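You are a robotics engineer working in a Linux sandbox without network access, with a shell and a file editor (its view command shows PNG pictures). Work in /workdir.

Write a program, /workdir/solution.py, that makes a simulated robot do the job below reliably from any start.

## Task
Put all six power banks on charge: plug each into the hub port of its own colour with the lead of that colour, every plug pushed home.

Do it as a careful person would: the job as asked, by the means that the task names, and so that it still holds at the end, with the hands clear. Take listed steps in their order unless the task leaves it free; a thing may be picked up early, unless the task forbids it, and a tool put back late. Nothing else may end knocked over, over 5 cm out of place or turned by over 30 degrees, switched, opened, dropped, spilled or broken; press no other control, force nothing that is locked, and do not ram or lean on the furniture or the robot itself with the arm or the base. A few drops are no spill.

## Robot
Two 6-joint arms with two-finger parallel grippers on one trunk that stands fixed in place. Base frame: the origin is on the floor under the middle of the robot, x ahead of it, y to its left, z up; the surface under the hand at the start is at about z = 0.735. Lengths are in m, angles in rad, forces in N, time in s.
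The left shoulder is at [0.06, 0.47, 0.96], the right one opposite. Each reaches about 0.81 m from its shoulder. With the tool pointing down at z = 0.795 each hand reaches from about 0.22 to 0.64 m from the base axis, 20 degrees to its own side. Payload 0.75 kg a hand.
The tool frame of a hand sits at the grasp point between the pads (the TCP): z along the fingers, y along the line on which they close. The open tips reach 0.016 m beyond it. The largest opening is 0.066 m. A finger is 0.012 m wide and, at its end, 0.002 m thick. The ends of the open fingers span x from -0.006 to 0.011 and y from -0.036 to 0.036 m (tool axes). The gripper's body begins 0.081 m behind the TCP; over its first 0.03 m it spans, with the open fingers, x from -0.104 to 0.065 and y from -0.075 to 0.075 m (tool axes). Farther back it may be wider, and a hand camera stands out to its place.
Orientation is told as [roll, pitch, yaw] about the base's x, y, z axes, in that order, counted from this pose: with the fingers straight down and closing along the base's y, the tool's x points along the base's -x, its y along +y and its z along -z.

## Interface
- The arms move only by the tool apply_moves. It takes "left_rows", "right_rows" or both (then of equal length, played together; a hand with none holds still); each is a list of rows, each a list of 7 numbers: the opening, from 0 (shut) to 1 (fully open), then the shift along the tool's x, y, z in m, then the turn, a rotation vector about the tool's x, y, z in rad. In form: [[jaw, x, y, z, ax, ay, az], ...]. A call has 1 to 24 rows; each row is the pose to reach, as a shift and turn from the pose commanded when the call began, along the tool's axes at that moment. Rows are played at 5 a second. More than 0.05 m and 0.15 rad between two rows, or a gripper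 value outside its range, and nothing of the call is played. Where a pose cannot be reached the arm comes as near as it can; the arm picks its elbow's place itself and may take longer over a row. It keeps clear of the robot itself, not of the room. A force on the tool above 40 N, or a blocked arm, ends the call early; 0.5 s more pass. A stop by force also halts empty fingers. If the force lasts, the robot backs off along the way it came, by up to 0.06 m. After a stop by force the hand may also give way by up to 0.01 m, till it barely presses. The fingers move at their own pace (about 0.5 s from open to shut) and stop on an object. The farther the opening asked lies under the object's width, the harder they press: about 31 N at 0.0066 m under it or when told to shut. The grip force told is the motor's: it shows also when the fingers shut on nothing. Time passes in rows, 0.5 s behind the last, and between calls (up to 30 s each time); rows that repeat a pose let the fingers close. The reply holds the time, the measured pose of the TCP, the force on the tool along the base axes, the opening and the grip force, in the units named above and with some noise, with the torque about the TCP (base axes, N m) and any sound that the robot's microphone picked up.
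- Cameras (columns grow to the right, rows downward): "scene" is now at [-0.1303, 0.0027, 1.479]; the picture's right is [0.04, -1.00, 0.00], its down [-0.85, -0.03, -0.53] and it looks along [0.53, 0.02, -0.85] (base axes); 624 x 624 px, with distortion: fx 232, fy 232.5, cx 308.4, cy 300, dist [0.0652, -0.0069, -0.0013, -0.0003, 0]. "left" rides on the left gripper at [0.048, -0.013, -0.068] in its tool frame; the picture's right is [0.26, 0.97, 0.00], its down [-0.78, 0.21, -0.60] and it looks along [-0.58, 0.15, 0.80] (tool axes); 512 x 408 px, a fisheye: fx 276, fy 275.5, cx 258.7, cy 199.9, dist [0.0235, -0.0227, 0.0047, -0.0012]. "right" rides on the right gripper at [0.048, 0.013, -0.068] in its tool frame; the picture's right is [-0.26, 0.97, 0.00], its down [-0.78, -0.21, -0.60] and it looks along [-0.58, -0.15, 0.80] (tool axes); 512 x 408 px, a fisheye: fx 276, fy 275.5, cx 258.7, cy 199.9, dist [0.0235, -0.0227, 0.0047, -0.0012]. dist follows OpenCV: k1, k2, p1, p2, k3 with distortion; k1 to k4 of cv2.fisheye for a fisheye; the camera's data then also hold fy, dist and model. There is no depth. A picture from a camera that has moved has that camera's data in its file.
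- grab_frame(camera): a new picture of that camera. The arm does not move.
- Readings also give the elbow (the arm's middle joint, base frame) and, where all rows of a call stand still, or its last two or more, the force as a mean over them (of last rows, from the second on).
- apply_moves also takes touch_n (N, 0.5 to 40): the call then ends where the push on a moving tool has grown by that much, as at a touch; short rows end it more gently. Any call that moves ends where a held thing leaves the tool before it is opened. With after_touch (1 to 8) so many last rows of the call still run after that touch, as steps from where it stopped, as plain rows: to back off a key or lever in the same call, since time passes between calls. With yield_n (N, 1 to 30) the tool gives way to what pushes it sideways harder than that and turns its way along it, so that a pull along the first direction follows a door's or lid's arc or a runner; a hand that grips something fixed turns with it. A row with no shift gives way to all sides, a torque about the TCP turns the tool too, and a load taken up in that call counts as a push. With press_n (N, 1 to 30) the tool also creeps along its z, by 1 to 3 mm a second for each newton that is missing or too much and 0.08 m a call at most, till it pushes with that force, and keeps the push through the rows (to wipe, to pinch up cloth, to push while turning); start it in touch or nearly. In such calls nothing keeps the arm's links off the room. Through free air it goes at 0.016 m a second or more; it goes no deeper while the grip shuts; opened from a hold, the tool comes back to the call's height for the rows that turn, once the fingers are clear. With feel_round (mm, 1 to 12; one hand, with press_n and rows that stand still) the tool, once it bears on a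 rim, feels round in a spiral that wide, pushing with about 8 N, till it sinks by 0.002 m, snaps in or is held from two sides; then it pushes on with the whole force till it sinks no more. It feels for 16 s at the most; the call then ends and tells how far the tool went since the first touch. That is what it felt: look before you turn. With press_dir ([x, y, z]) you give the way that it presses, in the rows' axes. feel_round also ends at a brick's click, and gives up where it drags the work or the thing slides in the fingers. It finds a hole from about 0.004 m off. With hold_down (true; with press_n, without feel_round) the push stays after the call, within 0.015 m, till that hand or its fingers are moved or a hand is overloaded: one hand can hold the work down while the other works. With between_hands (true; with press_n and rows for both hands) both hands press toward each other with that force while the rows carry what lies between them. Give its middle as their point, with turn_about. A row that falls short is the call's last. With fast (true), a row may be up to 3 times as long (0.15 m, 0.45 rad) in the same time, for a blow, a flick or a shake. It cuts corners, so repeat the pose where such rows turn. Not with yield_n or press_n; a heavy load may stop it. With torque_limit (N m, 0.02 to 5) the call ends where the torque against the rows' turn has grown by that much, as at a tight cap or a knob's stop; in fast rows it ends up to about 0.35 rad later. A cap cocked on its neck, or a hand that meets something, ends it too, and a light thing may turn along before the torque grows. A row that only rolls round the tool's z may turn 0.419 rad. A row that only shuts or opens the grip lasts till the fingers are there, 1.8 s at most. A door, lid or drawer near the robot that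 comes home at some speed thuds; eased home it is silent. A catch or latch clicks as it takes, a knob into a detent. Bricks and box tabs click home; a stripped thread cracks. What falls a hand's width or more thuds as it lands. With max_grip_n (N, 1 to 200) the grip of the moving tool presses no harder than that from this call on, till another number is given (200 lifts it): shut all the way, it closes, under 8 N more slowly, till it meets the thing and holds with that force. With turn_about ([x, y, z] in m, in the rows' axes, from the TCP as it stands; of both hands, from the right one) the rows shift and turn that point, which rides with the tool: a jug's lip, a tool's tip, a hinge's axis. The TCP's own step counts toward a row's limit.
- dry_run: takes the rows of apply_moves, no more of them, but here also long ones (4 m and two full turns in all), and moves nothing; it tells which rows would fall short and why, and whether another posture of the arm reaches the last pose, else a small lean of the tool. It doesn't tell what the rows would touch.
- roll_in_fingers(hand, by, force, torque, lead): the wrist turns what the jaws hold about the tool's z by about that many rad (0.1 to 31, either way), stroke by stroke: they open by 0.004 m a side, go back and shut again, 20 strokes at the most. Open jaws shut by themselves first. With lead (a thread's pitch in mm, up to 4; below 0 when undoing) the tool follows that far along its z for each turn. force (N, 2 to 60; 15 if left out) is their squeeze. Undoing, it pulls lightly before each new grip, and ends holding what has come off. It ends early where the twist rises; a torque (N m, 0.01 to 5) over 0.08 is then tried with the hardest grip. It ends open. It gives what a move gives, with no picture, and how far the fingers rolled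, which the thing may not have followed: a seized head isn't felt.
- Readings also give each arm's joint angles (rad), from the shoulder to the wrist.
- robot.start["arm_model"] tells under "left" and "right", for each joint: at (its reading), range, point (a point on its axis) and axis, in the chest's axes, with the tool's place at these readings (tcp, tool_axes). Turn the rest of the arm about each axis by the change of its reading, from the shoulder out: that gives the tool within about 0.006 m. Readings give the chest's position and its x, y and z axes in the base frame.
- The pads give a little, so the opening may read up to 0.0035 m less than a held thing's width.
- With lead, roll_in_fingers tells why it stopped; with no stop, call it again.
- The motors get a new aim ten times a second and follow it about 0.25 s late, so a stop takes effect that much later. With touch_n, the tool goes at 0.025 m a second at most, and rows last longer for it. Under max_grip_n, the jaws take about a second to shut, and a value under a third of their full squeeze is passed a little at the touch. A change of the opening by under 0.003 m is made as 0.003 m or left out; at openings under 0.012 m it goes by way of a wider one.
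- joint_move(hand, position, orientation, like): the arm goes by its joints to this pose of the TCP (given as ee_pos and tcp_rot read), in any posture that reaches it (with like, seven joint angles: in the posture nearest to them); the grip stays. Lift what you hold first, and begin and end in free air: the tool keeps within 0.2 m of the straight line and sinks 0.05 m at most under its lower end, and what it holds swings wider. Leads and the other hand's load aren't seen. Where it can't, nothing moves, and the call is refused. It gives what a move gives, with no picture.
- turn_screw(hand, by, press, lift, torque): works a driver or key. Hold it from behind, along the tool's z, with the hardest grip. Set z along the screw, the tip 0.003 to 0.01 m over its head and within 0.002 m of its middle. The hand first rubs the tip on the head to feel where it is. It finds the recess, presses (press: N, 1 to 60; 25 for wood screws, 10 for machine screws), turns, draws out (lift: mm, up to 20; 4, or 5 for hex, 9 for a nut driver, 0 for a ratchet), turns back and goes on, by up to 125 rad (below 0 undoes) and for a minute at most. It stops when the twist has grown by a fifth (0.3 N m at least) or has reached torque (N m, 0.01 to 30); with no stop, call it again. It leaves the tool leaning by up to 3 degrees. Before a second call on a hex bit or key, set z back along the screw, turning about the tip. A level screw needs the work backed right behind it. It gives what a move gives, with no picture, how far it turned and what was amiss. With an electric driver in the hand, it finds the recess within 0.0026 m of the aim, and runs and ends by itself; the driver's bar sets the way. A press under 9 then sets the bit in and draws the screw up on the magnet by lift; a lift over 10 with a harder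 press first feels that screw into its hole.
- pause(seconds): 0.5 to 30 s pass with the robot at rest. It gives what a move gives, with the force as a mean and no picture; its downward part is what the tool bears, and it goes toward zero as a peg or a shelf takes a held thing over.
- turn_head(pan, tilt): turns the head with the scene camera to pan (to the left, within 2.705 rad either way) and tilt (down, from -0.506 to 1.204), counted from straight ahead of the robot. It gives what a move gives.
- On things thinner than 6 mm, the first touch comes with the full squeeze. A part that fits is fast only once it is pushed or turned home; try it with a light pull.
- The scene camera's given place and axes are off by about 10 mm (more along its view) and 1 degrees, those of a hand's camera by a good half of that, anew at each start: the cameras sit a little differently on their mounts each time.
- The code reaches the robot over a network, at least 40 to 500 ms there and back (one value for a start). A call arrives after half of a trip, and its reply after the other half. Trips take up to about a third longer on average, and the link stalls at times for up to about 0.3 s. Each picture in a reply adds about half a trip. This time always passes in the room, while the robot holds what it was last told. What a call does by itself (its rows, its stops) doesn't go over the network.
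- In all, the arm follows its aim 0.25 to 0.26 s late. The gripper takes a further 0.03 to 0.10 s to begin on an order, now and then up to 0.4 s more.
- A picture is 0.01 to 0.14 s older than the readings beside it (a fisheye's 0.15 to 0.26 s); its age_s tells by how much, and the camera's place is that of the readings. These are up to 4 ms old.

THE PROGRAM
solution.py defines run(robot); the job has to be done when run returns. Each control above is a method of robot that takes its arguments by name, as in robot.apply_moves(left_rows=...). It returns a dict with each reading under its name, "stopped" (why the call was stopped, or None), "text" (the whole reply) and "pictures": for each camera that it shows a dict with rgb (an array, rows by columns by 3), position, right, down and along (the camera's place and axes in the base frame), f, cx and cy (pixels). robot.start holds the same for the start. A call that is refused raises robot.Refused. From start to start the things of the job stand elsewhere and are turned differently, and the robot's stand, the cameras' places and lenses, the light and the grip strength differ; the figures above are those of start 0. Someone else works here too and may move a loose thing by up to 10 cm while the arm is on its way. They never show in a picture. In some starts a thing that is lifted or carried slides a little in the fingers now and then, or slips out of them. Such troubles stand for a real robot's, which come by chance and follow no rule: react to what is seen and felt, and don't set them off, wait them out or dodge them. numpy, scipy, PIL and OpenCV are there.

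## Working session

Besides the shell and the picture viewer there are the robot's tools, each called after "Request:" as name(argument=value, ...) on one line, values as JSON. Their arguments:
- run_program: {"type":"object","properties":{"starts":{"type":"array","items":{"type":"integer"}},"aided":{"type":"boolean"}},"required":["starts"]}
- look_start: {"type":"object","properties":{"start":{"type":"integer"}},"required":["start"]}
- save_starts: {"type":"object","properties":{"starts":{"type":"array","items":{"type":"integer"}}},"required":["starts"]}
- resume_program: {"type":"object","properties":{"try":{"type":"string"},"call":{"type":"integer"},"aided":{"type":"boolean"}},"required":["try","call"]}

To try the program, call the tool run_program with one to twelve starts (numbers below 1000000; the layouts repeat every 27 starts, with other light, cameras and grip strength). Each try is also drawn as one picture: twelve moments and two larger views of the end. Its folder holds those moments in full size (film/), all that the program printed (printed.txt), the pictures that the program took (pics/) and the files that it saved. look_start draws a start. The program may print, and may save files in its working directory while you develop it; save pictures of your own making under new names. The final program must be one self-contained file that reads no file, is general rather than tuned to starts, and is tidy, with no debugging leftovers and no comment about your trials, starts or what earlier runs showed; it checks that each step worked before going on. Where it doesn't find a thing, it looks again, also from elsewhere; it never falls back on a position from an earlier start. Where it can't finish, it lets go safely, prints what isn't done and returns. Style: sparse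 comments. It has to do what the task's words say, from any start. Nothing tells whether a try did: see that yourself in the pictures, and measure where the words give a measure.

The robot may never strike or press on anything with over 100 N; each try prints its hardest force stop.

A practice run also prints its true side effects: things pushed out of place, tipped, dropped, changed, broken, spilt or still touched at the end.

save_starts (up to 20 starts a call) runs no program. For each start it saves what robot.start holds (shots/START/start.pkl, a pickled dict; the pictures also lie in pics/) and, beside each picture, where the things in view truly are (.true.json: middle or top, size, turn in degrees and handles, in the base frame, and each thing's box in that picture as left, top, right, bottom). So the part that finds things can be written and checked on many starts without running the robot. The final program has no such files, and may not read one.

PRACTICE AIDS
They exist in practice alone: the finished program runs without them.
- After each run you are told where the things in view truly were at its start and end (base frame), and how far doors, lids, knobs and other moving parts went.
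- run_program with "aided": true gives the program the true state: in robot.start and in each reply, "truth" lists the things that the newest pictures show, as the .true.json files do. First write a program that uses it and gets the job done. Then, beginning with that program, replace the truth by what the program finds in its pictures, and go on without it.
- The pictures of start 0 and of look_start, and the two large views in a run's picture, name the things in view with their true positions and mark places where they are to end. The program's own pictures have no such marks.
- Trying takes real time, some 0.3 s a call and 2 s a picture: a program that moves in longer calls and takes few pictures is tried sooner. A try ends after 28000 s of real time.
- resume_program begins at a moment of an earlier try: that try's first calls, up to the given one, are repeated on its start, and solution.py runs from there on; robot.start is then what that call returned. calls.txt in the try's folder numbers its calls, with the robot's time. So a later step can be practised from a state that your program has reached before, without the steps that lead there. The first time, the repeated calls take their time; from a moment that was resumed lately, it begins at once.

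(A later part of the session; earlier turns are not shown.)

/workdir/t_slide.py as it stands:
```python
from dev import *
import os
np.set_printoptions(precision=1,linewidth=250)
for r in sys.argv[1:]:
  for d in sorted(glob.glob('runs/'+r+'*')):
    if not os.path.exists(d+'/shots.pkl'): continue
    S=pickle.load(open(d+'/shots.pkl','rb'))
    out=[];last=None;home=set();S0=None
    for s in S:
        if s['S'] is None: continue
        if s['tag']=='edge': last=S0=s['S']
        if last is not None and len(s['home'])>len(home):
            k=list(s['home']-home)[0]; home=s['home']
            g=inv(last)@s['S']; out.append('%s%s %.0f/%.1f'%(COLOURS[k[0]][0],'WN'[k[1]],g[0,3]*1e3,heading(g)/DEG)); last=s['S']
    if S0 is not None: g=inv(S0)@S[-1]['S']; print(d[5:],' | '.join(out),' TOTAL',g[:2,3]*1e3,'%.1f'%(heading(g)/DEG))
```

Request:
run_program(starts=[3,16,17,18,25,31,41,36])

```text
start 3: the program ran to its end; ended at 1376 s after 906 calls; force stops 0; side effects: none; picture: runs/039_start3/film.png
truly, at the start (base frame, m): short red lead middle [0.284, 0.246, 0.737]; wide red plug middle [0.367, 0.267, 0.739], turned -90.0 degrees; narrow red plug middle [0.368, 0.227, 0.739], turned -90.0 degrees; short yellow lead middle [0.354, 0.155, 0.737]; wide yellow plug middle [0.433, 0.188, 0.739], turned -81.0 degrees; narrow yellow plug middle [0.44, 0.148, 0.739], turned -81.0 degrees; short green lead middle [0.272, 0.315, 0.737]; wide green plug middle [0.341, 0.365, 0.739], turned -68.0 degrees; narrow green plug middle [0.357, 0.328, 0.739], turned -68.0 degrees; short blue lead middle [0.437, -0.429, 0.737]; wide blue plug middle [0.52, -0.413, 0.739], turned -93.0 degrees; narrow blue plug middle [0.519, -0.453, 0.739], turned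 -93.0 degrees; short pink lead middle [0.288, -0.473, 0.737]; wide pink plug middle [0.373, -0.476, 0.739], turned -106.0 degrees; narrow pink plug middle [0.363, -0.514, 0.739], turned -106.0 degrees; short white lead middle [0.242, -0.24, 0.737]
truly, at the end (base frame, m): short red lead middle [0.372, 0.054, 0.781]; wide red plug middle [0.428, 0.076, 0.763], turned -101.0 degrees; narrow red plug middle [0.473, 0.038, 0.808], turned -100.0 degrees; short yellow lead middle [0.362, -0.002, 0.78]; wide yellow plug middle [0.417, 0.021, 0.763], turned -101.0 degrees; narrow yellow plug middle [0.462, -0.017, 0.808], turned -101.0 degrees; short green lead middle [0.355, -0.051, 0.767]; wide green plug middle [0.407, -0.035, 0.763], turned -101.0 degrees; narrow green plug middle [0.452, -0.071, 0.808], turned -101.0 degrees; short blue lead middle [0.343, -0.109, 0.77]; wide blue plug middle [0.396, -0.09, 0.763], turned -101.0 degrees; narrow blue plug middle [0.442, -0.126, 0.808], turned -101.0 degrees; short pink lead middle [0.329, -0.165, 0.779]; wide pink plug middle [0.386, -0.145, 0.763], turned -101.0 degrees; narrow pink plug middle [0.43, -0.181, 0.808], turned -101.0 degrees; short white lead middle [0.32, -0.223, 0.781]
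. ] [-0.2 -0.8 -0.6]
[899]  seat s 81 0.96 p 53 0.83 [-0.6  0.1  0.1] [-0.3  0.6 -0.7]
[901]  seat s 29 0.97 p 36 0.68 [1.4 0.3 0.1] [-0.2  0.2 -0.2]
CHECKED 12 901
                                                                                                                                                                                                                                                                                                                                                                                                                                                                                                                                                                                                                                                                                                                                                                                                                                                                                                                                                                                                                                                                                                                                                                                                                                                                                                                                                                                                                                                                                                                                                                                                                                                                                                                                                                                                                                                                                                                                                                                                                                                                                                                                                                                                                                                                                                                           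                                                                 
RESULT 12 home; tries 25 missing

start 16: the program ran to its end; ended at 1199 s after 748 calls; force stops 0; side effects: none; picture: runs/039_start16/film.png
truly, at the start (base frame, m): short red lead middle [0.451, 0.207, 0.737]; wide red plug middle [0.532, 0.234, 0.739], turned -86.0 degrees; narrow red plug middle [0.536, 0.194, 0.739], turned -86.0 degrees; short yellow lead middle [0.453, 0.119, 0.737]; wide yellow plug middle [0.537, 0.136, 0.739], turned -92.0 degrees; narrow yellow plug middle [0.536, 0.096, 0.739], turned -92.0 degrees; short green lead middle [0.411, 0.316, 0.737]; wide green plug middle [0.495, 0.335, 0.739], turned -91.0 degrees; narrow green plug middle [0.494, 0.295, 0.739], turned -91.0 degrees; short blue lead middle [0.498, -0.541, 0.737]; wide blue plug middle [0.558, -0.48, 0.739], turned -59.0 degrees; narrow blue plug middle [0.58, -0.514, 0.739], turned -59.0 degrees; short pink lead middle [0.278, -0.571, 0.737]; wide pink plug middle [0.354, -0.531, 0.739], turned -76.0 degrees; narrow pink plug middle [0.364, -0.57, 0.739], turned -76.0 degrees; short white lead middle [0.274, -0.36, 0.737]
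truly, at the end (base frame, m): short red lead middle [0.435, 0.007, 0.778]; wide red plug middle [0.491, 0.027, 0.763], turned -102.0 degrees; narrow red plug middle [0.536, -0.013, 0.808], turned -102.0 degrees; short yellow lead middle [0.422, -0.047, 0.784]; wide yellow plug middle [0.479, -0.028, 0.763], turned -103.0 degrees; narrow yellow plug middle [0.523, -0.066, 0.808], turned -103.0 degrees; short green lead middle [0.409, -0.1, 0.786]; wide green plug middle [0.467, -0.083, 0.763], turned -103.0 degrees; narrow green plug middle [0.51, -0.12, 0.808], turned -102.0 degrees; short blue lead middle [0.398, -0.157, 0.779]; wide blue plug middle [0.455, -0.137, 0.763], turned -103.0 degrees; narrow blue plug middle [0.498, -0.175, 0.808], turned -103.0 degrees; short pink lead middle [0.387, -0.21, 0.778]; wide pink plug middle [0.443, -0.192, 0.763], turned -103.0 degrees; narrow pink plug middle [0.487, -0.23, 0.808], turned -103.0 degrees; short white lead middle [0.374, -0.268, 0.784]
 [-0.1 -0.4 -1. ]
[741]  seat s 87 0.93 p 55 0.93 [-0.4 -0.   0.1] [-0.2  0.2  0.1]
[743]  seat s 42 1.00 p 42 0.81 [-0.4  0.4  0.1] [-0.4  1.9 -0.4]
CHECKED 12 743
                                                                                                                                                                                                                                                                                                                                                                                                                                                                                                                                                                                                                                                                                                                                                                                                                                                                                                                                                                                                                                                                                                                                                                                                                                                                    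                                                                                                                                                                                                                                                                                                                                                                                                                                                                                                                                                                                                                                                                                                                                                                                                                                                                                                                                                                                                                                                                                                                        
RESULT 12 home; tries 18 missing

start 17: the program ran to its end; ended at 1353 s after 806 calls; force stops 0; side effects: none; picture: runs/039_start17/film.png
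truly, at the start (base frame, m): short red lead middle [0.402, 0.32, 0.737]; wide red plug middle [0.487, 0.306, 0.739], turned -113.0 degrees; narrow red plug middle [0.472, 0.269, 0.739], turned -113.0 degrees; short yellow lead middle [0.285, 0.217, 0.737]; wide yellow plug middle [0.356, 0.264, 0.739], turned -70.0 degrees; narrow yellow plug middle [0.37, 0.227, 0.739], turned -70.0 degrees; short green lead middle [0.371, 0.426, 0.737]; wide green plug middle [0.456, 0.418, 0.739], turned -109.0 degrees; narrow green plug middle [0.444, 0.38, 0.739], turned -109.0 degrees; short blue lead middle [0.257, -0.317, 0.737]; wide blue plug middle [0.339, -0.293, 0.739], turned -88.0 degrees; narrow blue plug middle [0.342, -0.333, 0.739], turned -88.0 degrees; short pink lead middle [0.389, -0.394, 0.737]; wide pink plug middle [0.446, -0.331, 0.739], turned -56.0 degrees; narrow pink plug middle [0.469, -0.363, 0.739], turned -56.0 degrees; short white lead middle [0.434, -0.234, 0.737]
truly, at the end (base frame, m): short red lead middle [0.319, 0.12, 0.768]; wide red plug middle [0.366, 0.15, 0.763], turned -88.0 degrees; narrow red plug middle [0.418, 0.125, 0.808], turned -86.0 degrees; short yellow lead middle [0.324, 0.062, 0.767]; wide yellow plug middle [0.37, 0.094, 0.763], turned -85.0 degrees; narrow yellow plug middle [0.423, 0.069, 0.808], turned -86.0 degrees; short green lead middle [0.328, 0.006, 0.767]; wide green plug middle [0.373, 0.038, 0.763], turned -86.0 degrees; narrow green plug middle [0.426, 0.013, 0.808], turned -86.0 degrees; short blue lead middle [0.329, -0.05, 0.77]; wide blue plug middle [0.377, -0.018, 0.763], turned -86.0 degrees; narrow blue plug middle [0.429, -0.044, 0.808], turned -87.0 degrees; short pink lead middle [0.331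, -0.108, 0.779]; wide pink plug middle [0.38, -0.074, 0.763], turned -86.0 degrees; narrow pink plug middle [0.433, -0.098, 0.809], turned -87.0 degrees; short white lead middle [0.335, -0.167, 0.781]
 [ 0.1 -0.4 -0.2]
[799]  seat s 91 0.95 p 65 0.93 [-0.2 -0.3  0.1] [ 0.2 -1.7  0.1]
[801]  seat s 57 1.00 p 53 0.93 [-0.4 -0.1  0.1] [ 0.3  1.3 -0.4]
CHECKED 12 801
                                                                                                                                                                                                                                                                                                                                                                                                                                                                                                                                                                                                                                                                                                                                                                                                                                                                                                                                                                                                                                                                                                                                                                                                                                                                                                                                                                                                                                                                                                                                                                                                                                                                                                                                                                                                                                                                                                                                                                                                                                                                                                                 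                                                                                                                                                                                                                                                                           
RESULT 12 home; tries 21 missing

start 18: the program ran to its end; ended at 1425 s after 748 calls; force stops 0; side effects: none; picture: runs/039_start18/film.png
truly, at the start (base frame, m): short red lead middle [0.475, 0.393, 0.738]; wide red plug middle [0.56, 0.388, 0.739], turned -107.0 degrees; narrow red plug middle [0.549, 0.349, 0.739], turned -108.0 degrees; short yellow lead middle [0.413, 0.268, 0.737]; wide yellow plug middle [0.498, 0.264, 0.739], turned -106.0 degrees; narrow yellow plug middle [0.488, 0.225, 0.739], turned -106.0 degrees; short green lead middle [0.537, 0.346, 0.737]; wide green plug middle [0.618, 0.32, 0.739], turned -122.0 degrees; narrow green plug middle [0.598, 0.285, 0.739], turned -122.0 degrees; short blue lead middle [0.328, -0.313, 0.737]; wide blue plug middle [0.413, -0.3, 0.739], turned -95.0 degrees; narrow blue plug middle [0.41, -0.34, 0.739], turned -95.0 degrees; short pink lead middle [0.54, -0.347, 0.737]; wide pink plug middle [0.612, -0.301, 0.739], turned -71.0 degrees; narrow pink plug middle [0.625, -0.338, 0.739], turned -71.0 degrees; short white lead middle [0.36, -0.157, 0.737]
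truly, at the end (base frame, m): short red lead middle [0.425, 0.124, 0.78]; wide red plug middle [0.474, 0.158, 0.763], turned -88.0 degrees; narrow red plug middle [0.526, 0.131, 0.808], turned -88.0 degrees; short yellow lead middle [0.426, 0.069, 0.78]; wide yellow plug middle [0.476, 0.103, 0.763], turned -88.0 degrees; narrow yellow plug middle [0.528, 0.076, 0.808], turned -88.0 degrees; short green lead middle [0.428, 0.013, 0.779]; wide green plug middle [0.478, 0.047, 0.763], turned -88.0 degrees; narrow green plug middle [0.529, 0.021, 0.808], turned -88.0 degrees; short blue lead middle [0.43, -0.042, 0.778]; wide blue plug middle [0.479, -0.01, 0.763], turned -88.0 degrees; narrow blue plug middle [0.532, -0.036, 0.808], turned -88.0 degrees; short pink lead middle [0.432, -0.099, 0.78]; wide pink plug middle [0.481, -0.066, 0.763], turned -88.0 degrees; narrow pink plug middle [0.533, -0.092, 0.808], turned -88.0 degrees; short white lead middle [0.434, -0.157, 0.782]
 [-0.3 -0.5 -0.8]
[741]  seat s 85 0.90 p 54 0.92 [-0.6 -0.1  0.1] [-0.2 -0.2 -0.6]
[743]  seat s 41 1.00 p 46 0.88 [-1.5  0.3  0.7] [-1.1  3.2 -0.6]
CHECKED 12 743
                                                                                                                                                                                                                                                                                                                                                                                                                                                                                                                                                                                                                                                                                                                                                                                                                                                                                                                                                                                                                                                                                                                                                                                                                                                                                    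                                                                                                                                                                                                                                                                                                                                                                                                                                                                                                                                                                                                                                                                                                                                                                                                                                                                                                                                                                                                                                                                                                        
RESULT 12 home; tries 18 missing

start 25: the program ran to its end; ended at 1419 s after 804 calls; force stops 0; side effects: none; picture: runs/039_start25/film.png
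truly, at the start (base frame, m): short red lead middle [0.55, 0.27, 0.738]; wide red plug middle [0.609, 0.33, 0.739], turned -53.0 degrees; narrow red plug middle [0.633, 0.298, 0.739], turned -53.0 degrees; short yellow lead middle [0.443, 0.254, 0.737]; wide yellow plug middle [0.528, 0.266, 0.739], turned -95.0 degrees; narrow yellow plug middle [0.525, 0.226, 0.739], turned -95.0 degrees; short green lead middle [0.416, 0.374, 0.737]; wide green plug middle [0.502, 0.372, 0.739], turned -105.0 degrees; narrow green plug middle [0.492, 0.333, 0.739], turned -105.0 degrees; short blue lead middle [0.503, -0.307, 0.738]; wide blue plug middle [0.586, -0.28, 0.739], turned -89.0 degrees; narrow blue plug middle [0.587, -0.32, 0.739], turned -89.0 degrees; short pink lead middle [0.494, -0.455, 0.737]; wide pink plug middle [0.562, -0.403, 0.739], turned -66.0 degrees; narrow pink plug middle [0.578, -0.439, 0.739], turned -66.0 degrees; short white lead middle [0.439, -0.301, 0.737]
truly, at the end (base frame, m): short red lead middle [0.391, 0.104, 0.782]; wide red plug middle [0.446, 0.122, 0.763], turned -99.0 degrees; narrow red plug middle [0.493, 0.086, 0.808], turned -99.0 degrees; short yellow lead middle [0.382, 0.045, 0.779]; wide yellow plug middle [0.438, 0.067, 0.763], turned -99.0 degrees; narrow yellow plug middle [0.483, 0.032, 0.808], turned -99.0 degrees; short green lead middle [0.373, -0.011, 0.782]; wide green plug middle [0.429, 0.012, 0.763], turned -99.0 degrees; narrow green plug middle [0.473, -0.024, 0.808], turned -99.0 degrees; short blue lead middle [0.378, -0.081, 0.779]; wide blue plug middle [0.42, -0.044, 0.763], turned -99.0 degrees; narrow blue plug middle [0.466, -0.079, 0.808], turned -100.0 degrees; short pink lead middle [0.356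, -0.122, 0.779]; wide pink plug middle [0.411, -0.099, 0.763], turned -99.0 degrees; narrow pink plug middle [0.457, -0.135, 0.809], turned -99.0 degrees; short white lead middle [0.347, -0.18, 0.782]
 [ 0.1  0.2 -0.2]
[797]  seat s 81 0.92 p 59 0.89 [-0.3 -0.1  0.2] [-0.3  0.3 -0.1]
[799]  seat s 48 1.00 p 44 0.85 [-0.3 -0.1  0.2] [-0.2  0.8 -0.3]
CHECKED 12 799
                                                                                                                                                                                                                                                                                                                                                                                                                                                                                                                                                                                                                                                                                                                                                                                                                                                                                                                                                                                                                                                                                                                                                                                                                                                                                                                                                                                                                                                                                                                                                                                                                                                                                                                                                                                                                                                                                                                                                                                                                                                                                                                 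                                                                                                                                                                                                                                                                           
RESULT 12 home; tries 21 missing

start 31: the program ran to its end; ended at 1260 s after 739 calls; force stops 0; side effects: none; picture: runs/039_start31/film.png
truly, at the start (base frame, m): short red lead middle [0.382, 0.292, 0.737]; wide red plug middle [0.452, 0.332, 0.739], turned -65.0 degrees; narrow red plug middle [0.47, 0.297, 0.739], turned -65.0 degrees; short yellow lead middle [0.235, 0.227, 0.737]; wide yellow plug middle [0.313, 0.261, 0.739], turned -80.0 degrees; narrow yellow plug middle [0.321, 0.222, 0.739], turned -80.0 degrees; short green lead middle [0.315, 0.46, 0.737]; wide green plug middle [0.398, 0.437, 0.739], turned -120.0 degrees; narrow green plug middle [0.379, 0.401, 0.739], turned -120.0 degrees; short blue lead middle [0.442, -0.258, 0.739]; wide blue plug middle [0.518, -0.249, 0.739], turned -100.0 degrees; narrow blue plug middle [0.511, -0.289, 0.739], turned -100.0 degrees; short pink lead middle [0.446, -0.459, 0.737]; wide pink plug middle [0.504, -0.396, 0.739], turned -56.0 degrees; narrow pink plug middle [0.527, -0.429, 0.739], turned -56.0 degrees; short white lead middle [0.311, -0.273, 0.737]
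truly, at the end (base frame, m): short red lead middle [0.296, 0.142, 0.783]; wide red plug middle [0.351, 0.161, 0.763], turned -93.0 degrees; narrow red plug middle [0.401, 0.13, 0.808], turned -93.0 degrees; short yellow lead middle [0.295, 0.076, 0.78]; wide yellow plug middle [0.348, 0.105, 0.763], turned -93.0 degrees; narrow yellow plug middle [0.397, 0.075, 0.808], turned -93.0 degrees; short green lead middle [0.293, 0.019, 0.78]; wide green plug middle [0.345, 0.049, 0.763], turned -93.0 degrees; narrow green plug middle [0.395, 0.018, 0.808], turned -93.0 degrees; short blue lead middle [0.301, -0.03, 0.778]; wide blue plug middle [0.342, -0.007, 0.763], turned -93.0 degrees; narrow blue plug middle [0.391, -0.037, 0.809], turned -93.0 degrees; short pink lead middle [0.285, -0.092, 0.78]; wide pink plug middle [0.339, -0.063, 0.763], turned -93.0 degrees; narrow pink plug middle [0.387, -0.094, 0.808], turned -93.0 degrees; short white lead middle [0.287, -0.155, 0.777]
 [-0.1  0.1 -0.1]
[732]  seat s 85 0.94 p 62 0.94 [-0.4 -0.   0.1] [-0.1 -0.4  0.3]
[734]  seat s 52 0.98 p 48 0.91 [-0.4  0.3  0.1] [-0.1  1.1 -0.4]
CHECKED 12 734
                                                                                                                                                                                                                                                                                                                                                                                                                                                                                                                                                                                                                                                                                                                                                                                                                                                                                                                                                                                                                                                                                                                                                                                                                                                                                    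                                                                                                                                                                                                                                                                                                                                                                                                                                                                                                                                                                                                                                                                                                                                                                                                                                                                                                                                                                                                                                                                                                        
RESULT 12 home; tries 19 missing

start 41: the program ran to its end; ended at 1258 s after 797 calls; force stops 0; side effects: none; picture: runs/039_start41/film.png
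truly, at the start (base frame, m): short red lead middle [0.424, 0.148, 0.737]; wide red plug middle [0.48, 0.212, 0.739], turned -55.0 degrees; narrow red plug middle [0.504, 0.18, 0.739], turned -55.0 degrees; short yellow lead middle [0.274, 0.09, 0.737]; wide yellow plug middle [0.344, 0.14, 0.739], turned -68.0 degrees; narrow yellow plug middle [0.36, 0.103, 0.739], turned -68.0 degrees; short green lead middle [0.439, 0.336, 0.737]; wide green plug middle [0.521, 0.312, 0.739], turned -120.0 degrees; narrow green plug middle [0.502, 0.277, 0.739], turned -120.0 degrees; short blue lead middle [0.25, -0.497, 0.737]; wide blue plug middle [0.33, -0.468, 0.739], turned -84.0 degrees; narrow blue plug middle [0.335, -0.508, 0.739], turned -84.0 degrees; short pink lead middle [0.373, -0.597, 0.737]; wide pink plug middle [0.457, -0.582, 0.739], turned -94.0 degrees; narrow pink plug middle [0.456, -0.622, 0.739], turned -94.0 degrees; short white lead middle [0.28, -0.369, 0.737]
truly, at the end (base frame, m): short red lead middle [0.348, 0.015, 0.78]; wide red plug middle [0.405, 0.033, 0.763], turned -104.0 degrees; narrow red plug middle [0.447, -0.007, 0.808], turned -103.0 degrees; short yellow lead middle [0.334, -0.039, 0.785]; wide yellow plug middle [0.391, -0.022, 0.763], turned -103.0 degrees; narrow yellow plug middle [0.434, -0.061, 0.808], turned -103.0 degrees; short green lead middle [0.321, -0.096, 0.78]; wide green plug middle [0.378, -0.076, 0.763], turned -104.0 degrees; narrow green plug middle [0.42, -0.116, 0.808], turned -103.0 degrees; short blue lead middle [0.308, -0.149, 0.779]; wide blue plug middle [0.364, -0.131, 0.763], turned -104.0 degrees; narrow blue plug middle [0.408, -0.17, 0.808], turned -104.0 degrees; short pink lead middle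 [0.294, -0.204, 0.78]; wide pink plug middle [0.351, -0.185, 0.763], turned -104.0 degrees; narrow pink plug middle [0.394, -0.224, 0.809], turned -104.0 degrees; short white lead middle [0.282, -0.263, 0.779]
 [-0.1 -0.1 -0.6]
[790]  seat s 99 0.93 p 49 0.89 [-0.4 -0.   0.1] [-0.   0.6  0. ]
[792]  seat s 51 1.00 p 36 0.69 [-0.6  0.1  0.1] [-0.   0.4 -0.2]
CHECKED 12 792
                                                                                                                                                                                                                                                                                                                                                                                                                                                                                                                                                                                                                                                                                                                                                                                                                                                                                                                                                                                                                                                                                                                                                                                                                                                                                                                                                                                                                                                                                                                                                                                                                                                                                                                                                                                                                                                                                                                                                                                                                                                                                                        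                                                                                                                                                                                                                                                                                    
RESULT 12 home; tries 20 missing

start 36: the program ran to its end; ended at 1518 s after 843 calls; force stops 0; side effects: none; picture: runs/039_start36/film.png
truly, at the start (base frame, m): short red lead middle [0.44, 0.301, 0.742]; wide red plug middle [0.522, 0.28, 0.739], turned -120.0 degrees; narrow red plug middle [0.503, 0.245, 0.739], turned -120.0 degrees; short yellow lead middle [0.261, 0.128, 0.737]; wide yellow plug middle [0.326, 0.183, 0.739], turned -63.0 degrees; narrow yellow plug middle [0.345, 0.148, 0.739], turned -63.0 degrees; short green lead middle [0.377, 0.33, 0.737]; wide green plug middle [0.457, 0.36, 0.739], turned -84.0 degrees; narrow green plug middle [0.462, 0.32, 0.739], turned -84.0 degrees; short blue lead middle [0.442, -0.286, 0.738]; wide blue plug middle [0.53, -0.278, 0.739], turned -122.0 degrees; narrow blue plug middle [0.509, -0.312, 0.739], turned -122.0 degrees; short pink lead middle [0.241, -0.426, 0.737]; wide pink plug middle [0.319, -0.39, 0.739], turned -80.0 degrees; narrow pink plug middle [0.327, -0.43, 0.739], turned -80.0 degrees; short white lead middle [0.368, -0.251, 0.737]
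truly, at the end (base frame, m): short red lead middle [0.399, 0.156, 0.782]; wide red plug middle [0.456, 0.175, 0.763], turned -105.0 degrees; narrow red plug middle [0.498, 0.135, 0.808], turned -104.0 degrees; short yellow lead middle [0.384, 0.104, 0.779]; wide yellow plug middle [0.442, 0.121, 0.763], turned -105.0 degrees; narrow yellow plug middle [0.483, 0.081, 0.808], turned -104.0 degrees; short green lead middle [0.37, 0.05, 0.779]; wide green plug middle [0.428, 0.067, 0.763], turned -105.0 degrees; narrow green plug middle [0.469, 0.027, 0.808], turned -105.0 degrees; short blue lead middle [0.375, -0.013, 0.794]; wide blue plug middle [0.413, 0.013, 0.763], turned -105.0 degrees; narrow blue plug middle [0.456, -0.027, 0.809], turned -106.0 degrees; short pink lead middle [0.342, -0.058, 0.778]; wide pink plug middle [0.399, -0.041, 0.763], turned -105.0 degrees; narrow pink plug middle [0.441, -0.081, 0.808], turned -105.0 degrees; short white lead middle [0.327, -0.115, 0.782]
 [-0.1 -0.1 -0.9]
[836]  seat s 79 0.90 p 60 0.92 [-0.5 -0.1  0.1] [-0.5  0.9 -0.1]
[838]  seat s 44 1.00 p 40 0.75 [-0.4  0.1  0.1] [-0.1  1.3 -0.4]
CHECKED 12 838
                                                                                                                                                                                                                                                                                                                                                                                                                                                                                                                                                                                                                                                                                                                                                                                                                                                                                                                                                                                                                                                                                                                                                                                                                                                                        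                                                                                                                                                                                                                                                                                                                                                                                                                                                                                                                                                                                                                                                                                                                                                                                                                                                                                                                                                                                                                                                                                                                    
RESULT 12 home; tries 21 missing
```

```bash
cd /workdir; python3 summ.py 039 -q | cut -c1-260; python3 t_slide.py 039 | tail -12
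```

```text
== 039_start16
 !! [24] EDGE [252. 256.]
 L55T [43] FERRY red left 25 [-80 94] -0 2,6 0.94 width 2.0 STEP rW
 L55T [69] FERRY red right 27 [-65 49] -17 -5,3 0.97 width 2.3 STEP rW
 L54T [188] FERRY yellow left 27 [-65 23] -0 1,-1 0.93 width 1.7 STEP yW
 L54T [291] FERRY green left 27 [-65 -33] -0 -3,-2 0.96 width 1.7 STEP gW
 L54T [386] FERRY blue right 27 [ -50 -104] -0 0,3 0.86 width 2.0 STEP bW
 L54T [484] FERRY pink right 27 [ -50 -160] -0 3,3 0.97 width 1.2 STEP pW
 L55T [606] wW c0.12 r 0.45: m.94 n.84 o.75 SLID al2 push<18.0,7.1>* seat(61,0.94,-0.3) HOME wW
[653] wN c0.00 r 0.45: m.89 n.89 o.56 SLID al3 push<9.5,0.8> SLID al2 push<9.5,2.6> al3 push<16.0,8.2>* seat(42,0.82,0.5) HOME wN
 seat(64,1.00,-0.4) seat(46,0.92,0.) seat(61,0.98,0.3) seat(46,0.94,0.4) seat(52,0.98,-0.2) seat(51,1.00,-1.4) seat(56,1.00,-0.1) seat(51,1.00,-0.8) seat(63,1.00,-0.1) seat(50,0.98,0.1) seat(55,0.93,-0.4) seat(42,0.81,-0.4) CHECKED 12 743
RESULT 12 home; tries 18 missing
== 039_start17
 !! [26] EDGE [198. 192.]
 L55T [47] FERRY red left 27 [-50 64] -0 -3,2 0.85 width 2.4 STEP rW
 L55T  !! [174] NOTE draw wide yellow plug 0.07 0.00 [27.  13.1] bend [239.5 211.1 737. ]
 !! [174] NOTE draw narrow yellow plug 0.85 0.00 [54.5 25.2] bend [239.5 211.1 737. ]
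[174] yW c0.07 l 0.35 RELAY: m.99 n.84 o.78 STEP yW
 L54T [191] FERRY yellow left 27 [-50 8] -0 -6,-1 0.87 width 2.7 STEP yW
 L55T [322] FERRY green left 27 [-50 -48] -0 -3,2 0.84 width 2.4 STEP gW
[386] gN c0.00 l 0.45: m1 n.75 o.74 SLID al4 push<18.0,6.6>* seat(50,1.00,0.7) HOME gN
 L55T [430] FERRY blue right 25 [ -50 -104] -0 -3,-2 0.71 width 0.0 !! [432] missed the blue cord
 L56T [456] FERRY blue right 30 [ -50 -104] -0 -2,-4 0.75 width 0.0 !! [458] missed the blue cord
 L55T [550] FERRY pink right 27 [ -50 -160] -0 -7,0 0.97 width 2.4 STEP pW
 L54T  !! [657] NOTE draw wide white plug 0.67 0.00 [ 39.  -22.5] bend [ 397.2 -217.   737. ]
 !! [657] NOTE draw narrow white plug 0.06 0.00 [ 25.5 -15.8] bend [ 397.2 -217.   737. ]
[657] wN c0.06 r 0.35 RELAY: m.94 n.83 o.85 STEP wN
 L56T [673] FERRY white right 28 [ -50 -216] -0 -7,2 0.95 width 2.1 STEP wW
[739] wN c0.00 r 0.45: m.90 n.89 o.88 SLID al2 push<14.0,8.9>* seat(45,0.88,0.1) HOME wN
 seat(64,1.00,-1.1) seat(50,1.00,-0.7) seat(64,1.00,-0.1) seat(50,1.00,0.2) seat(64,1.00,0.1) seat(50,1.00,0.1) seat(65,1.00,0.1) seat(51,1.00,-1.2) seat(64,0.98,-0.) seat(50,0.98,0.2) seat(65,0.93,-0.2) seat(53,0.93,-0.4) CHECKED 12 801
RESULT 12 home; tries 21 missing
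== 039_start18
 !! [26] EDGE [296. 294.]
 L52T [53] FERRY red left 26 [-65 79] -0 -2,-4 0.87 width 1.9 STEP rW
 L55T [162] FERRY yellow left 27 [-50 23] -0 -5,4 0.97 width 1.9 STEP yW
 L54T [273] FERRY green left 27 [-95 -48] -17 -4,0 0.84 width 2.1 STEP gW
 L56T  !! [378] NOTE white is in the lane of blue
 L56T [380] FERRY white right 28 [ 25 -276] -0 -1,1 0.92 width 1.9 STEP wW
 L55T [404] FERRY blue right 27 [ -50 -104] -0 -4,4 0.94 width 1.1 STEP bW
 L55T [510] FERRY pink right 27 [ -50 -160] -0 -7,2 0.98 width 1.8 STEP pW
[663] wN c0.00 r 0.45: m.75 n.73 o.57 SLID SLID al5 push<9.5,0.7> al3 push<14.0,6.9>* seat(42,0.81,0.2) HOME wN
 seat(63,0.98,-0.2) seat(51,1.00,0.2) seat(65,1.00,0.1) seat(51,1.00,-0.4) seat(65,1.00,-0.) seat(47,0.94,-0.7) seat(48,0.98,-0.) seat(50,1.00,0.1) seat(59,0.98,-0.1) seat(47,0.92,0.) seat(54,0.92,-0.6) seat(46,0.88,-1.5) CHECKED 12 743
RESULT 12 home; tries 18 missing
== 039_start25
 !! [24] EDGE [302. 306.]
 L54T  !! [51] NOTE draw wide red plug 0.69 0.00 [-1.3 30. ] bend [506.1 239.5 737. ]
 !! [51] NOTE draw narrow red plug 0.65 0.00 [27.5 11.9] bend [506.1 239.5 737. ]
[51] rN c0.65 l 0.55 RELAY: m.95 n.96 o.78 STEP rN
 L55T [69] FERRY red left 26 [-50 79] -0 -6,4 0.84 width 1.8 STEP rW
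 L55T [174] FERRY yellow left 26 [-50 23] -0 -1,4 0.85 width 2.1 STEP yW
 L55T [287] FERRY green left 27 [-35 -33] -0 -4,-1 0.98 width 1.8 STEP gW
 L55T [312] gW c0.05 l 0.45: m.94 n.75 o.74 SLID al3 push<18.0,9.9>* seat(53,0.87,0.2) HOME gW
 L54T  !! [384] NOTE draw narrow blue plug 1.99 0.00 [60.  -2.2] bend [ 450.4 -317.1  737. ]
[384] bN c1.99 r 0.35 RELAY: m1 n.91 o.81 STEP bN
 L54T [403] FERRY blue right 27 [-35 -89] -0 2,2 0.86 width 1.8 STEP bW
[463] bN c0.00 r 0.45: m1 n.89 o.75 al6 push<22.0,1.4> al2 push<18.0,8.7>* seat(50,1.00,0.2) HOME bN
 L55T [522] FERRY pink right 27 [ -35 -145] -0 3,2 0.81 width 2.1 STEP pW
[591] pN c0.00 r 0.45: m.93 n.83 o.73 SLID al4 push<16.0,7.7>* seat(49,0.98,0.6) HOME pN
 L54T  !! [633] NOTE draw narrow white plug 0.06 0.00 [30.   1.2] bend [ 388.5 -317.3  737. ]
[633] wN c0.06 r 0.25 RELAY: m.89 n.69 o.65 STEP wN
 L55T [651] FERRY white right 27 [ 10 -276] -17 -2,6 0.94 width 2.1 STEP wW
[728] wN c0.00 r 0.45: m.88 n.86 o.80 SLID al4 push<16.0,4.6>* seat(43,0.83,-0.1) HOME wN
 seat(64,1.00,-1.4) seat(48,0.94,0.4) seat(64,0.98,0.3) seat(51,0.98,-0.3) seat(63,0.97,0.) seat(49,1.00,-1.4) seat(65,1.00,0.1) seat(52,1.00,-1.) seat(50,0.94,-0.1) seat(52,1.00,-0.2) seat(59,0.89,-0.3) seat(44,0.85,-0.3) CHECKED 12 799
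RESULT 12 home; tries 21 missing
== 039_start3
 !! [24] EDGE [200. 202.]
 L53T [45] FERRY red left 26 [-50 64] -0 -5,0 0.82 width 0.0 !! [47] missed the red cord
 L54T [72] FERRY red left 27 [-50 64] -0 -10,4 0.85 width 0.0 !! [74] missed the red cord
 L54T  !! [99] NOTE draw wide red plug 0.19 0.00 [29.5  5.5] bend [239.2 260.6 737. ]
 !! [99] NOTE draw narrow red plug 0.12 0.00 [29.7 -4.2] bend [239.2 260.6 737. ]
[99] rN c0.12 l 0.12 RELAY: m1 n1 o.85 STEP rN
 L54T [116] FERRY red left 29 [-50 64] -0 -1,8 0.94 width 1.8 STEP rW
 L55T [145] rW c0.00 l 0.45: m.95 n.75 o.67 SLID al4 push<14.0,9.4>* seat(59,1.00,-0.1) HOME rW
[190] rN c0.07 l 0.35: m1 n.83 o.88 SLID al3 push<16.0,7.6>* seat(43,0.86,0.6) HOME rN
 L56T [232] FERRY yellow left 28 [-65 23] -0 2,8 0.87 width 2.0 STEP yW
 L55T [258] yW c0.00 l 0.45: m.92 n.70 o.67 SLID al2 push<16.0,9.6>* seat(57,0.93,0.4) HOME yW
 L57T  !! [342] NOTE draw wide green plug 0.30 0.00 [50.9 31.8] bend [224.5 310.9 737. ]
 !! [342] NOTE draw narrow green plug 0.19 0.00 [43.5 11.5] bend [224.5 310.9 737. ]
[342] gN c0.19 l 0.45 RELAY: m1 n.79 o.93 STEP gN
 L53T [361] FERRY green left 26 [-50 -33] -0 -4,-16 0.96 width 1.9 STEP gW
 L56T [393] gW c0.00 r 0.45: m.99 n.76 o.74 SLID al2 push<16.0,9.2>* seat(60,0.98,0.5) HOME gW
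 L54T  !! [460] NOTE draw wide blue plug 0.12 0.00 [29.8  3.8] bend [ 379.8 -443.9  737. ]
 !! [460] NOTE draw narrow blue plug 0.11 0.00 [29.4 -5.9] bend [ 379.8 -443.9  737. ]
[460] bN c0.11 r 0.12 RELAY: m.98 n.89 o.88 STEP bN
 L53T [478] FERRY blue right 28 [ -50 -104] -0 -1,9 0.97 width 1.9 STEP bW
 L52T  !! [580] NOTE white is in the lane of pink
 L56T  !! [582] NOTE draw wide white plug 0.89 0.00 [ 35.7 -27.3] bend [ 200.6 -221.3  737. ]
 !! [582] NOTE draw narrow white plug 0.60 0.00 [ 46.7 -37.7] bend [ 200.6 -221.3  737. ]
[582] wN c0.60 r 0.45 RELAY: m.87 n.88 o.82 STEP wN
 L54T  !! [598] NOTE white is in the lane of pink
 L53T [600] FERRY white right 26 [ 10 -276] -0 -4,-4 0.82 width 2.3 SHORT ['stopped in row 2 (right hand): the held thing left the tool; t !! [602] the right hand was stopped
 L53T  !! [625] NOTE white is in the lane of pink
 L55T [627] FERRY white right 29 [ 10 -276] -0 -8,3 0.88 width 0.0 !! [629] missed the white cord
 L54T [653] FERRY pink right 27 [ -50 -145] -0 5,3 0.59 width 2.8 STEP pW
 L56T [687] pW c0.00 r 0.45: m.99 n.86 o.87 SLID al5 push<16.0,8.9>* seat(54,0.89,-0.) HOME pW
[828] wN c0.00 r 0.45: m.90 n.89 o.82 al2 push<9.5,1.5> al2 push<16.0,8.>* seat(34,0.65,-0.1) HOME wN
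 seat(65,1.00,-0.3) seat(49,0.98,0.3) seat(65,1.00,0.2) seat(47,0.94,0.1) seat(61,1.00,0.1) seat(52,0.98,-0.8) seat(65,1.00,0.1) seat(48,0.92,0.4) seat(63,1.00,0.) seat(49,0.94,-1.8) seat(53,0.83,-0.6) seat(36,0.68,1.4) CHECKED 12 901
RESULT 12 home; tries 25 missing
== 039_start31
 !! [26] EDGE [200. 198.]
 L55T [49] FERRY red left 26 [-50 64] -0 -4,-5 0.96 width 2.4 STEP rW
 L54T  !! [158] NOTE draw wide yellow plug 0.91 0.00 [56.6 19.8] bend [185.7 217.7 737. ]
 !! [158] NOTE draw narrow yellow plug 1.40 0.00 [30.   0.4] bend [185.7 217.7 737. ]
[158] yW c0.91 l 0.55 RELAY: m1 n.91 o.83 STEP yW
 L55T [176] FERRY yellow left 27 [-50 23] -0 -5,-1 0.88 width 1.6 STEP yW
 L55T [288] FERRY green left 27 [-35 -48] -0 -2,1 0.96 width 2.4 STEP gW
 L56T  !! [397] NOTE draw wide blue plug 0.76 0.00 [45.   1.9] bend [ 411.1 -251.7  737. ]
 !! [397] NOTE draw narrow blue plug 0.08 0.00 [ 55.9 -21.7] bend [ 411.1 -251.7  737. ]
[397] bN c0.08 r 0.35 RELAY: m1 n.90 o.93 STEP bN
 L54T [416] FERRY blue right 27 [ -35 -104] -0 -6,3 0.98 width 2.4 STEP bW
 L55T [517] FERRY pink right 27 [ -35 -160] -0 -5,3 0.98 width 2.4 STEP pW
[669] wN c0.00 r 0.45: m.90 n.79 o.65 SLID al4 push<16.0,7.5>* seat(45,0.88,0.3) HOME wN
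 seat(63,1.00,-0.2) seat(51,1.00,-0.3) seat(64,1.00,0.3) seat(51,1.00,-0.6) seat(64,1.00,-0.1) seat(51,1.00,0.3) seat(64,1.00,-0.) seat(50,1.00,-0.3) seat(49,0.98,0.) seat(51,1.00,-1.8) seat(62,0.94,-0.4) seat(48,0.91,-0.4) CHECKED 12 734
RESULT 12 home; tries 19 missing
== 039_start36
 !! [26] EDGE [198. 200.]
 L54T  !! [57] NOTE yellow is in the lane of red
 L56T [59] FERRY yellow left 28 [-80 -52] -0 -2,4 0.66 width 0.0 !! [61] missed the yellow cord
 L55T  !! [79] NOTE yellow is in the lane of red
 L56T  !! [81] NOTE draw wide yellow plug 0.52 0.00 [49.8 33.5] bend [202.   97.9 737. ]
 !! [81] NOTE draw narrow yellow plug 0.29 0.00 [57.6 16.7] bend [202.   97.9 737. ]
[81] yN c0.29 l 0.35 RELAY: m.98 n.96 o.94 STEP yN
 L56T  !! [97] NOTE yellow is in the lane of red
 L55T [99] FERRY yellow left 27 [-50 -52] -0 -1,1 0.93 width 2.0 STEP yW
 L54T [122] FERRY red left 26 [-50 64] -0 2,7 0.88 width 1.6 STEP rW
 L54T [315] FERRY green left 27 [-50 -48] -0 -2,5 0.90 width 1.6 STEP gW
[375] gN c0.07 l 0.35: m1 n.98 o.94 al2 push<18.0,1.3> al2 push<16.0,3.4>* seat(49,0.98,-1.4) HOME gN
 L53T [436] FERRY blue right 27 [ -50 -104] -0 -1,6 0.96 width 1.6 STEP bW
 L54F  L55T  !! [544] NOTE draw wide pink plug 0.91 0.00 [56.7 19.7] bend [ 189.8 -434.2  737. ]
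 !! [544] NOTE draw narrow pink plug 0.84 0.00 [60.   0.7] bend [ 189.8 -434.2  737. ]
[544] pN c0.84 r 0.0 RELAY: m.95 n.97 o.91 STEP pN
 L54T [562] FERRY pink right 27 [ -50 -160] -0 1,0 0.97 width 2.0 STEP pW
 L56T [677] FERRY white right 28 [ -50 -216] -17 -2,5 0.89 width 1.6 STEP wW
 L56T [699] wW c0.00 r 0.45: m.91 n.77 o.78 al4 push<9.5,0.8> al2 push<9.5,2.8> al6 push<16.0,9.8>* seat(55,0.85,-0.3) HOME wW
[774] wN c0.00 r 0.45: m.90 n.88 o.82 SLID al3 push<16.0,8.>* seat(38,0.73,0.2) HOME wN
 seat(63,0.97,-0.2) seat(51,1.00,-1.) seat(64,1.00,0.2) seat(50,0.98,-0.6) seat(60,0.95,-0.3) seat(49,0.96,-1.1) seat(63,1.00,-0.3) seat(47,0.96,0.7) seat(50,0.96,0.) seat(48,0.94,0.1) seat(60,0.92,-0.5) seat(40,0.75,-0.4) CHECKED 12 838
RESULT 12 home; tries 21 missing
== 039_start41
 !! [24] EDGE [198. 198.]
 L55T  !! [47] NOTE yellow is in the lane of red
 L56T  !! [49] NOTE draw wide yellow plug 0.42 0.00 [25.2 54.4] bend [221.9  69.8 737. ]
 !! [49] NOTE draw narrow yellow plug 1.02 0.00 [ 46.9 -37.4] bend [221.9  69.8 737. ]
[49] yW c0.42 l 0.35 RELAY: m1 n.87 o.74 STEP yW
 L56T  !! [67] NOTE yellow is in the lane of red
 L56T [69] FERRY yellow left 28 [-50 -52] -0 4,-9 0.84 width 1.7 STEP yW
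 L54T [93] FERRY red left 27 [-50 64] -0 4,-3 0.92 width 1.7 STEP rW
 L55T [287] FERRY green left 27 [-65 -33] -0 -2,5 0.93 width 1.7 STEP gW
 L54T [394] FERRY blue right 29 [-50 -89] -0 -7,0 0.92 width 0.0 !! [396] missed the blue cord
 L56T  !! [417] NOTE draw wide blue plug 0.55 0.00 [57.9 15.8] bend [ 200.4 -495.8  737. ]
 !! [417] NOTE draw narrow blue plug 0.46 0.00 [59.9 -2.7] bend [ 200.4 -495.8  737. ]
[417] bN c0.46 r 0.0 RELAY: m.98 n.81 o.90 STEP bN
 L56T [433] FERRY blue right 28 [-50 -89] -0 -2,-6 0.95 width 1.7 STEP bW
 L56T [527] FERRY pink right 28 [ -35 -145] -0 -5,0 0.98 width 2.0 STEP pW
[724] wN c0.06 r 0.35: m.89 n.90 o.91 SLID al5 push<16.0,6.5>* seat(38,0.73,0.2) HOME wN
 seat(64,1.00,-0.3) seat(50,1.00,-0.3) seat(64,1.00,-0.9) seat(48,1.00,0.4) seat(53,1.00,-0.) seat(48,0.94,0.3) seat(50,1.00,0.1) seat(48,0.94,0.4) seat(59,1.00,-0.1) seat(47,0.94,0.3) seat(49,0.89,-0.4) seat(36,0.69,-0.6) CHECKED 12 792
RESULT 12 home; tries 20 missing
039_start16 rW 0/0.0 | rN -0/-0.1 | yW -0/-0.1 | yN 0/-0.2 | gW 0/-0.0 | gN 0/-0.1 | bW 0/0.1 | bN 0/0.0 | pW 0/0.1 | pN -0/0.1 | wW -0/0.1 | wN -0/0.1  TOTAL [ 0.6 -0.8] -0.3
039_start17 rW 0/0.0 | rN 0/-0.1 | yW 0/-0.0 | yN 0/-0.0 | gW 0/0.0 | gN 1/-0.0 | bW -3/0.1 | bN -0/-0.0 | pW -1/0.0 | pN 1/-0.0 | wW -2/0.1 | wN 1/-0.0  TOTAL [0.8 0.3] -0.2
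039_start18 rW -0/-0.1 | rN 1/0.2 | yW -0/-0.0 | yN 0/0.1 | gW -0/0.0 | gN 0/0.2 | bW -1/-0.1 | bN -0/-0.0 | pW 0/-0.1 | pN 0/-0.1 | wW 1/-0.1 | wN 1/-0.1  TOTAL [0.8 0.4] 0.2
039_start25 rW 0/0.0 | rN -0/0.0 | yW -0/0.0 | yN -0/0.0 | gW -0/-0.0 | gN 1/-0.2 | bW 1/-0.0 | bN 0/-0.0 | pW 0/0.1 | pN -0/-0.0 | wW -0/0.1 | wN -1/0.0  TOTAL [ 1.  -1.5] -0.3
039_start3 rW -1/-0.2 | rN 1/0.4 | yW -1/-0.1 | yN 0/0.2 | gW 0/-0.2 | gN 0/-0.3 | bW 0/-0.0 | bN 0/-0.1 | pW -0/0.1 | pN 0/-0.0 | wW -0/0.1 | wN 0/-0.0  TOTAL [ 1.1 -1.2] -0.4
039_start31 rW -0/-0.0 | rN 0/0.0 | yW -0/-0.0 | yN 0/0.0 | gW 0/0.0 | gN 0/-0.0 | bW -0/0.0 | bN -0/0.0 | pW 0/-0.0 | pN 0/-0.0 | wW 0/-0.0 | wN 0/-0.0  TOTAL [1.  0.1] 0.0
039_start36 rW 0/0.0 | rN 0/0.0 | yW -0/-0.0 | yN 0/-0.0 | gW -1/-0.0 | gN 0/-0.0 | bW -0/-0.0 | bN 0/0.1 | pW 0/0.0 | pN 0/0.0 | wW 0/0.0 | wN -0/0.0  TOTAL [ 0.8 -0.5] 0.0
039_start41 rW 0/0.1 | rN -0/-0.1 | yW -0/0.0 | yN -0/-0.1 | gW 0/0.0 | gN 0/0.0 | bW 0/0.0 | bN 0/0.0 | pW 0/-0.0 | pN 0/0.0 | wW 0/0.1 | wN 0/0.1  TOTAL [1.1 0.2] 0.1
```

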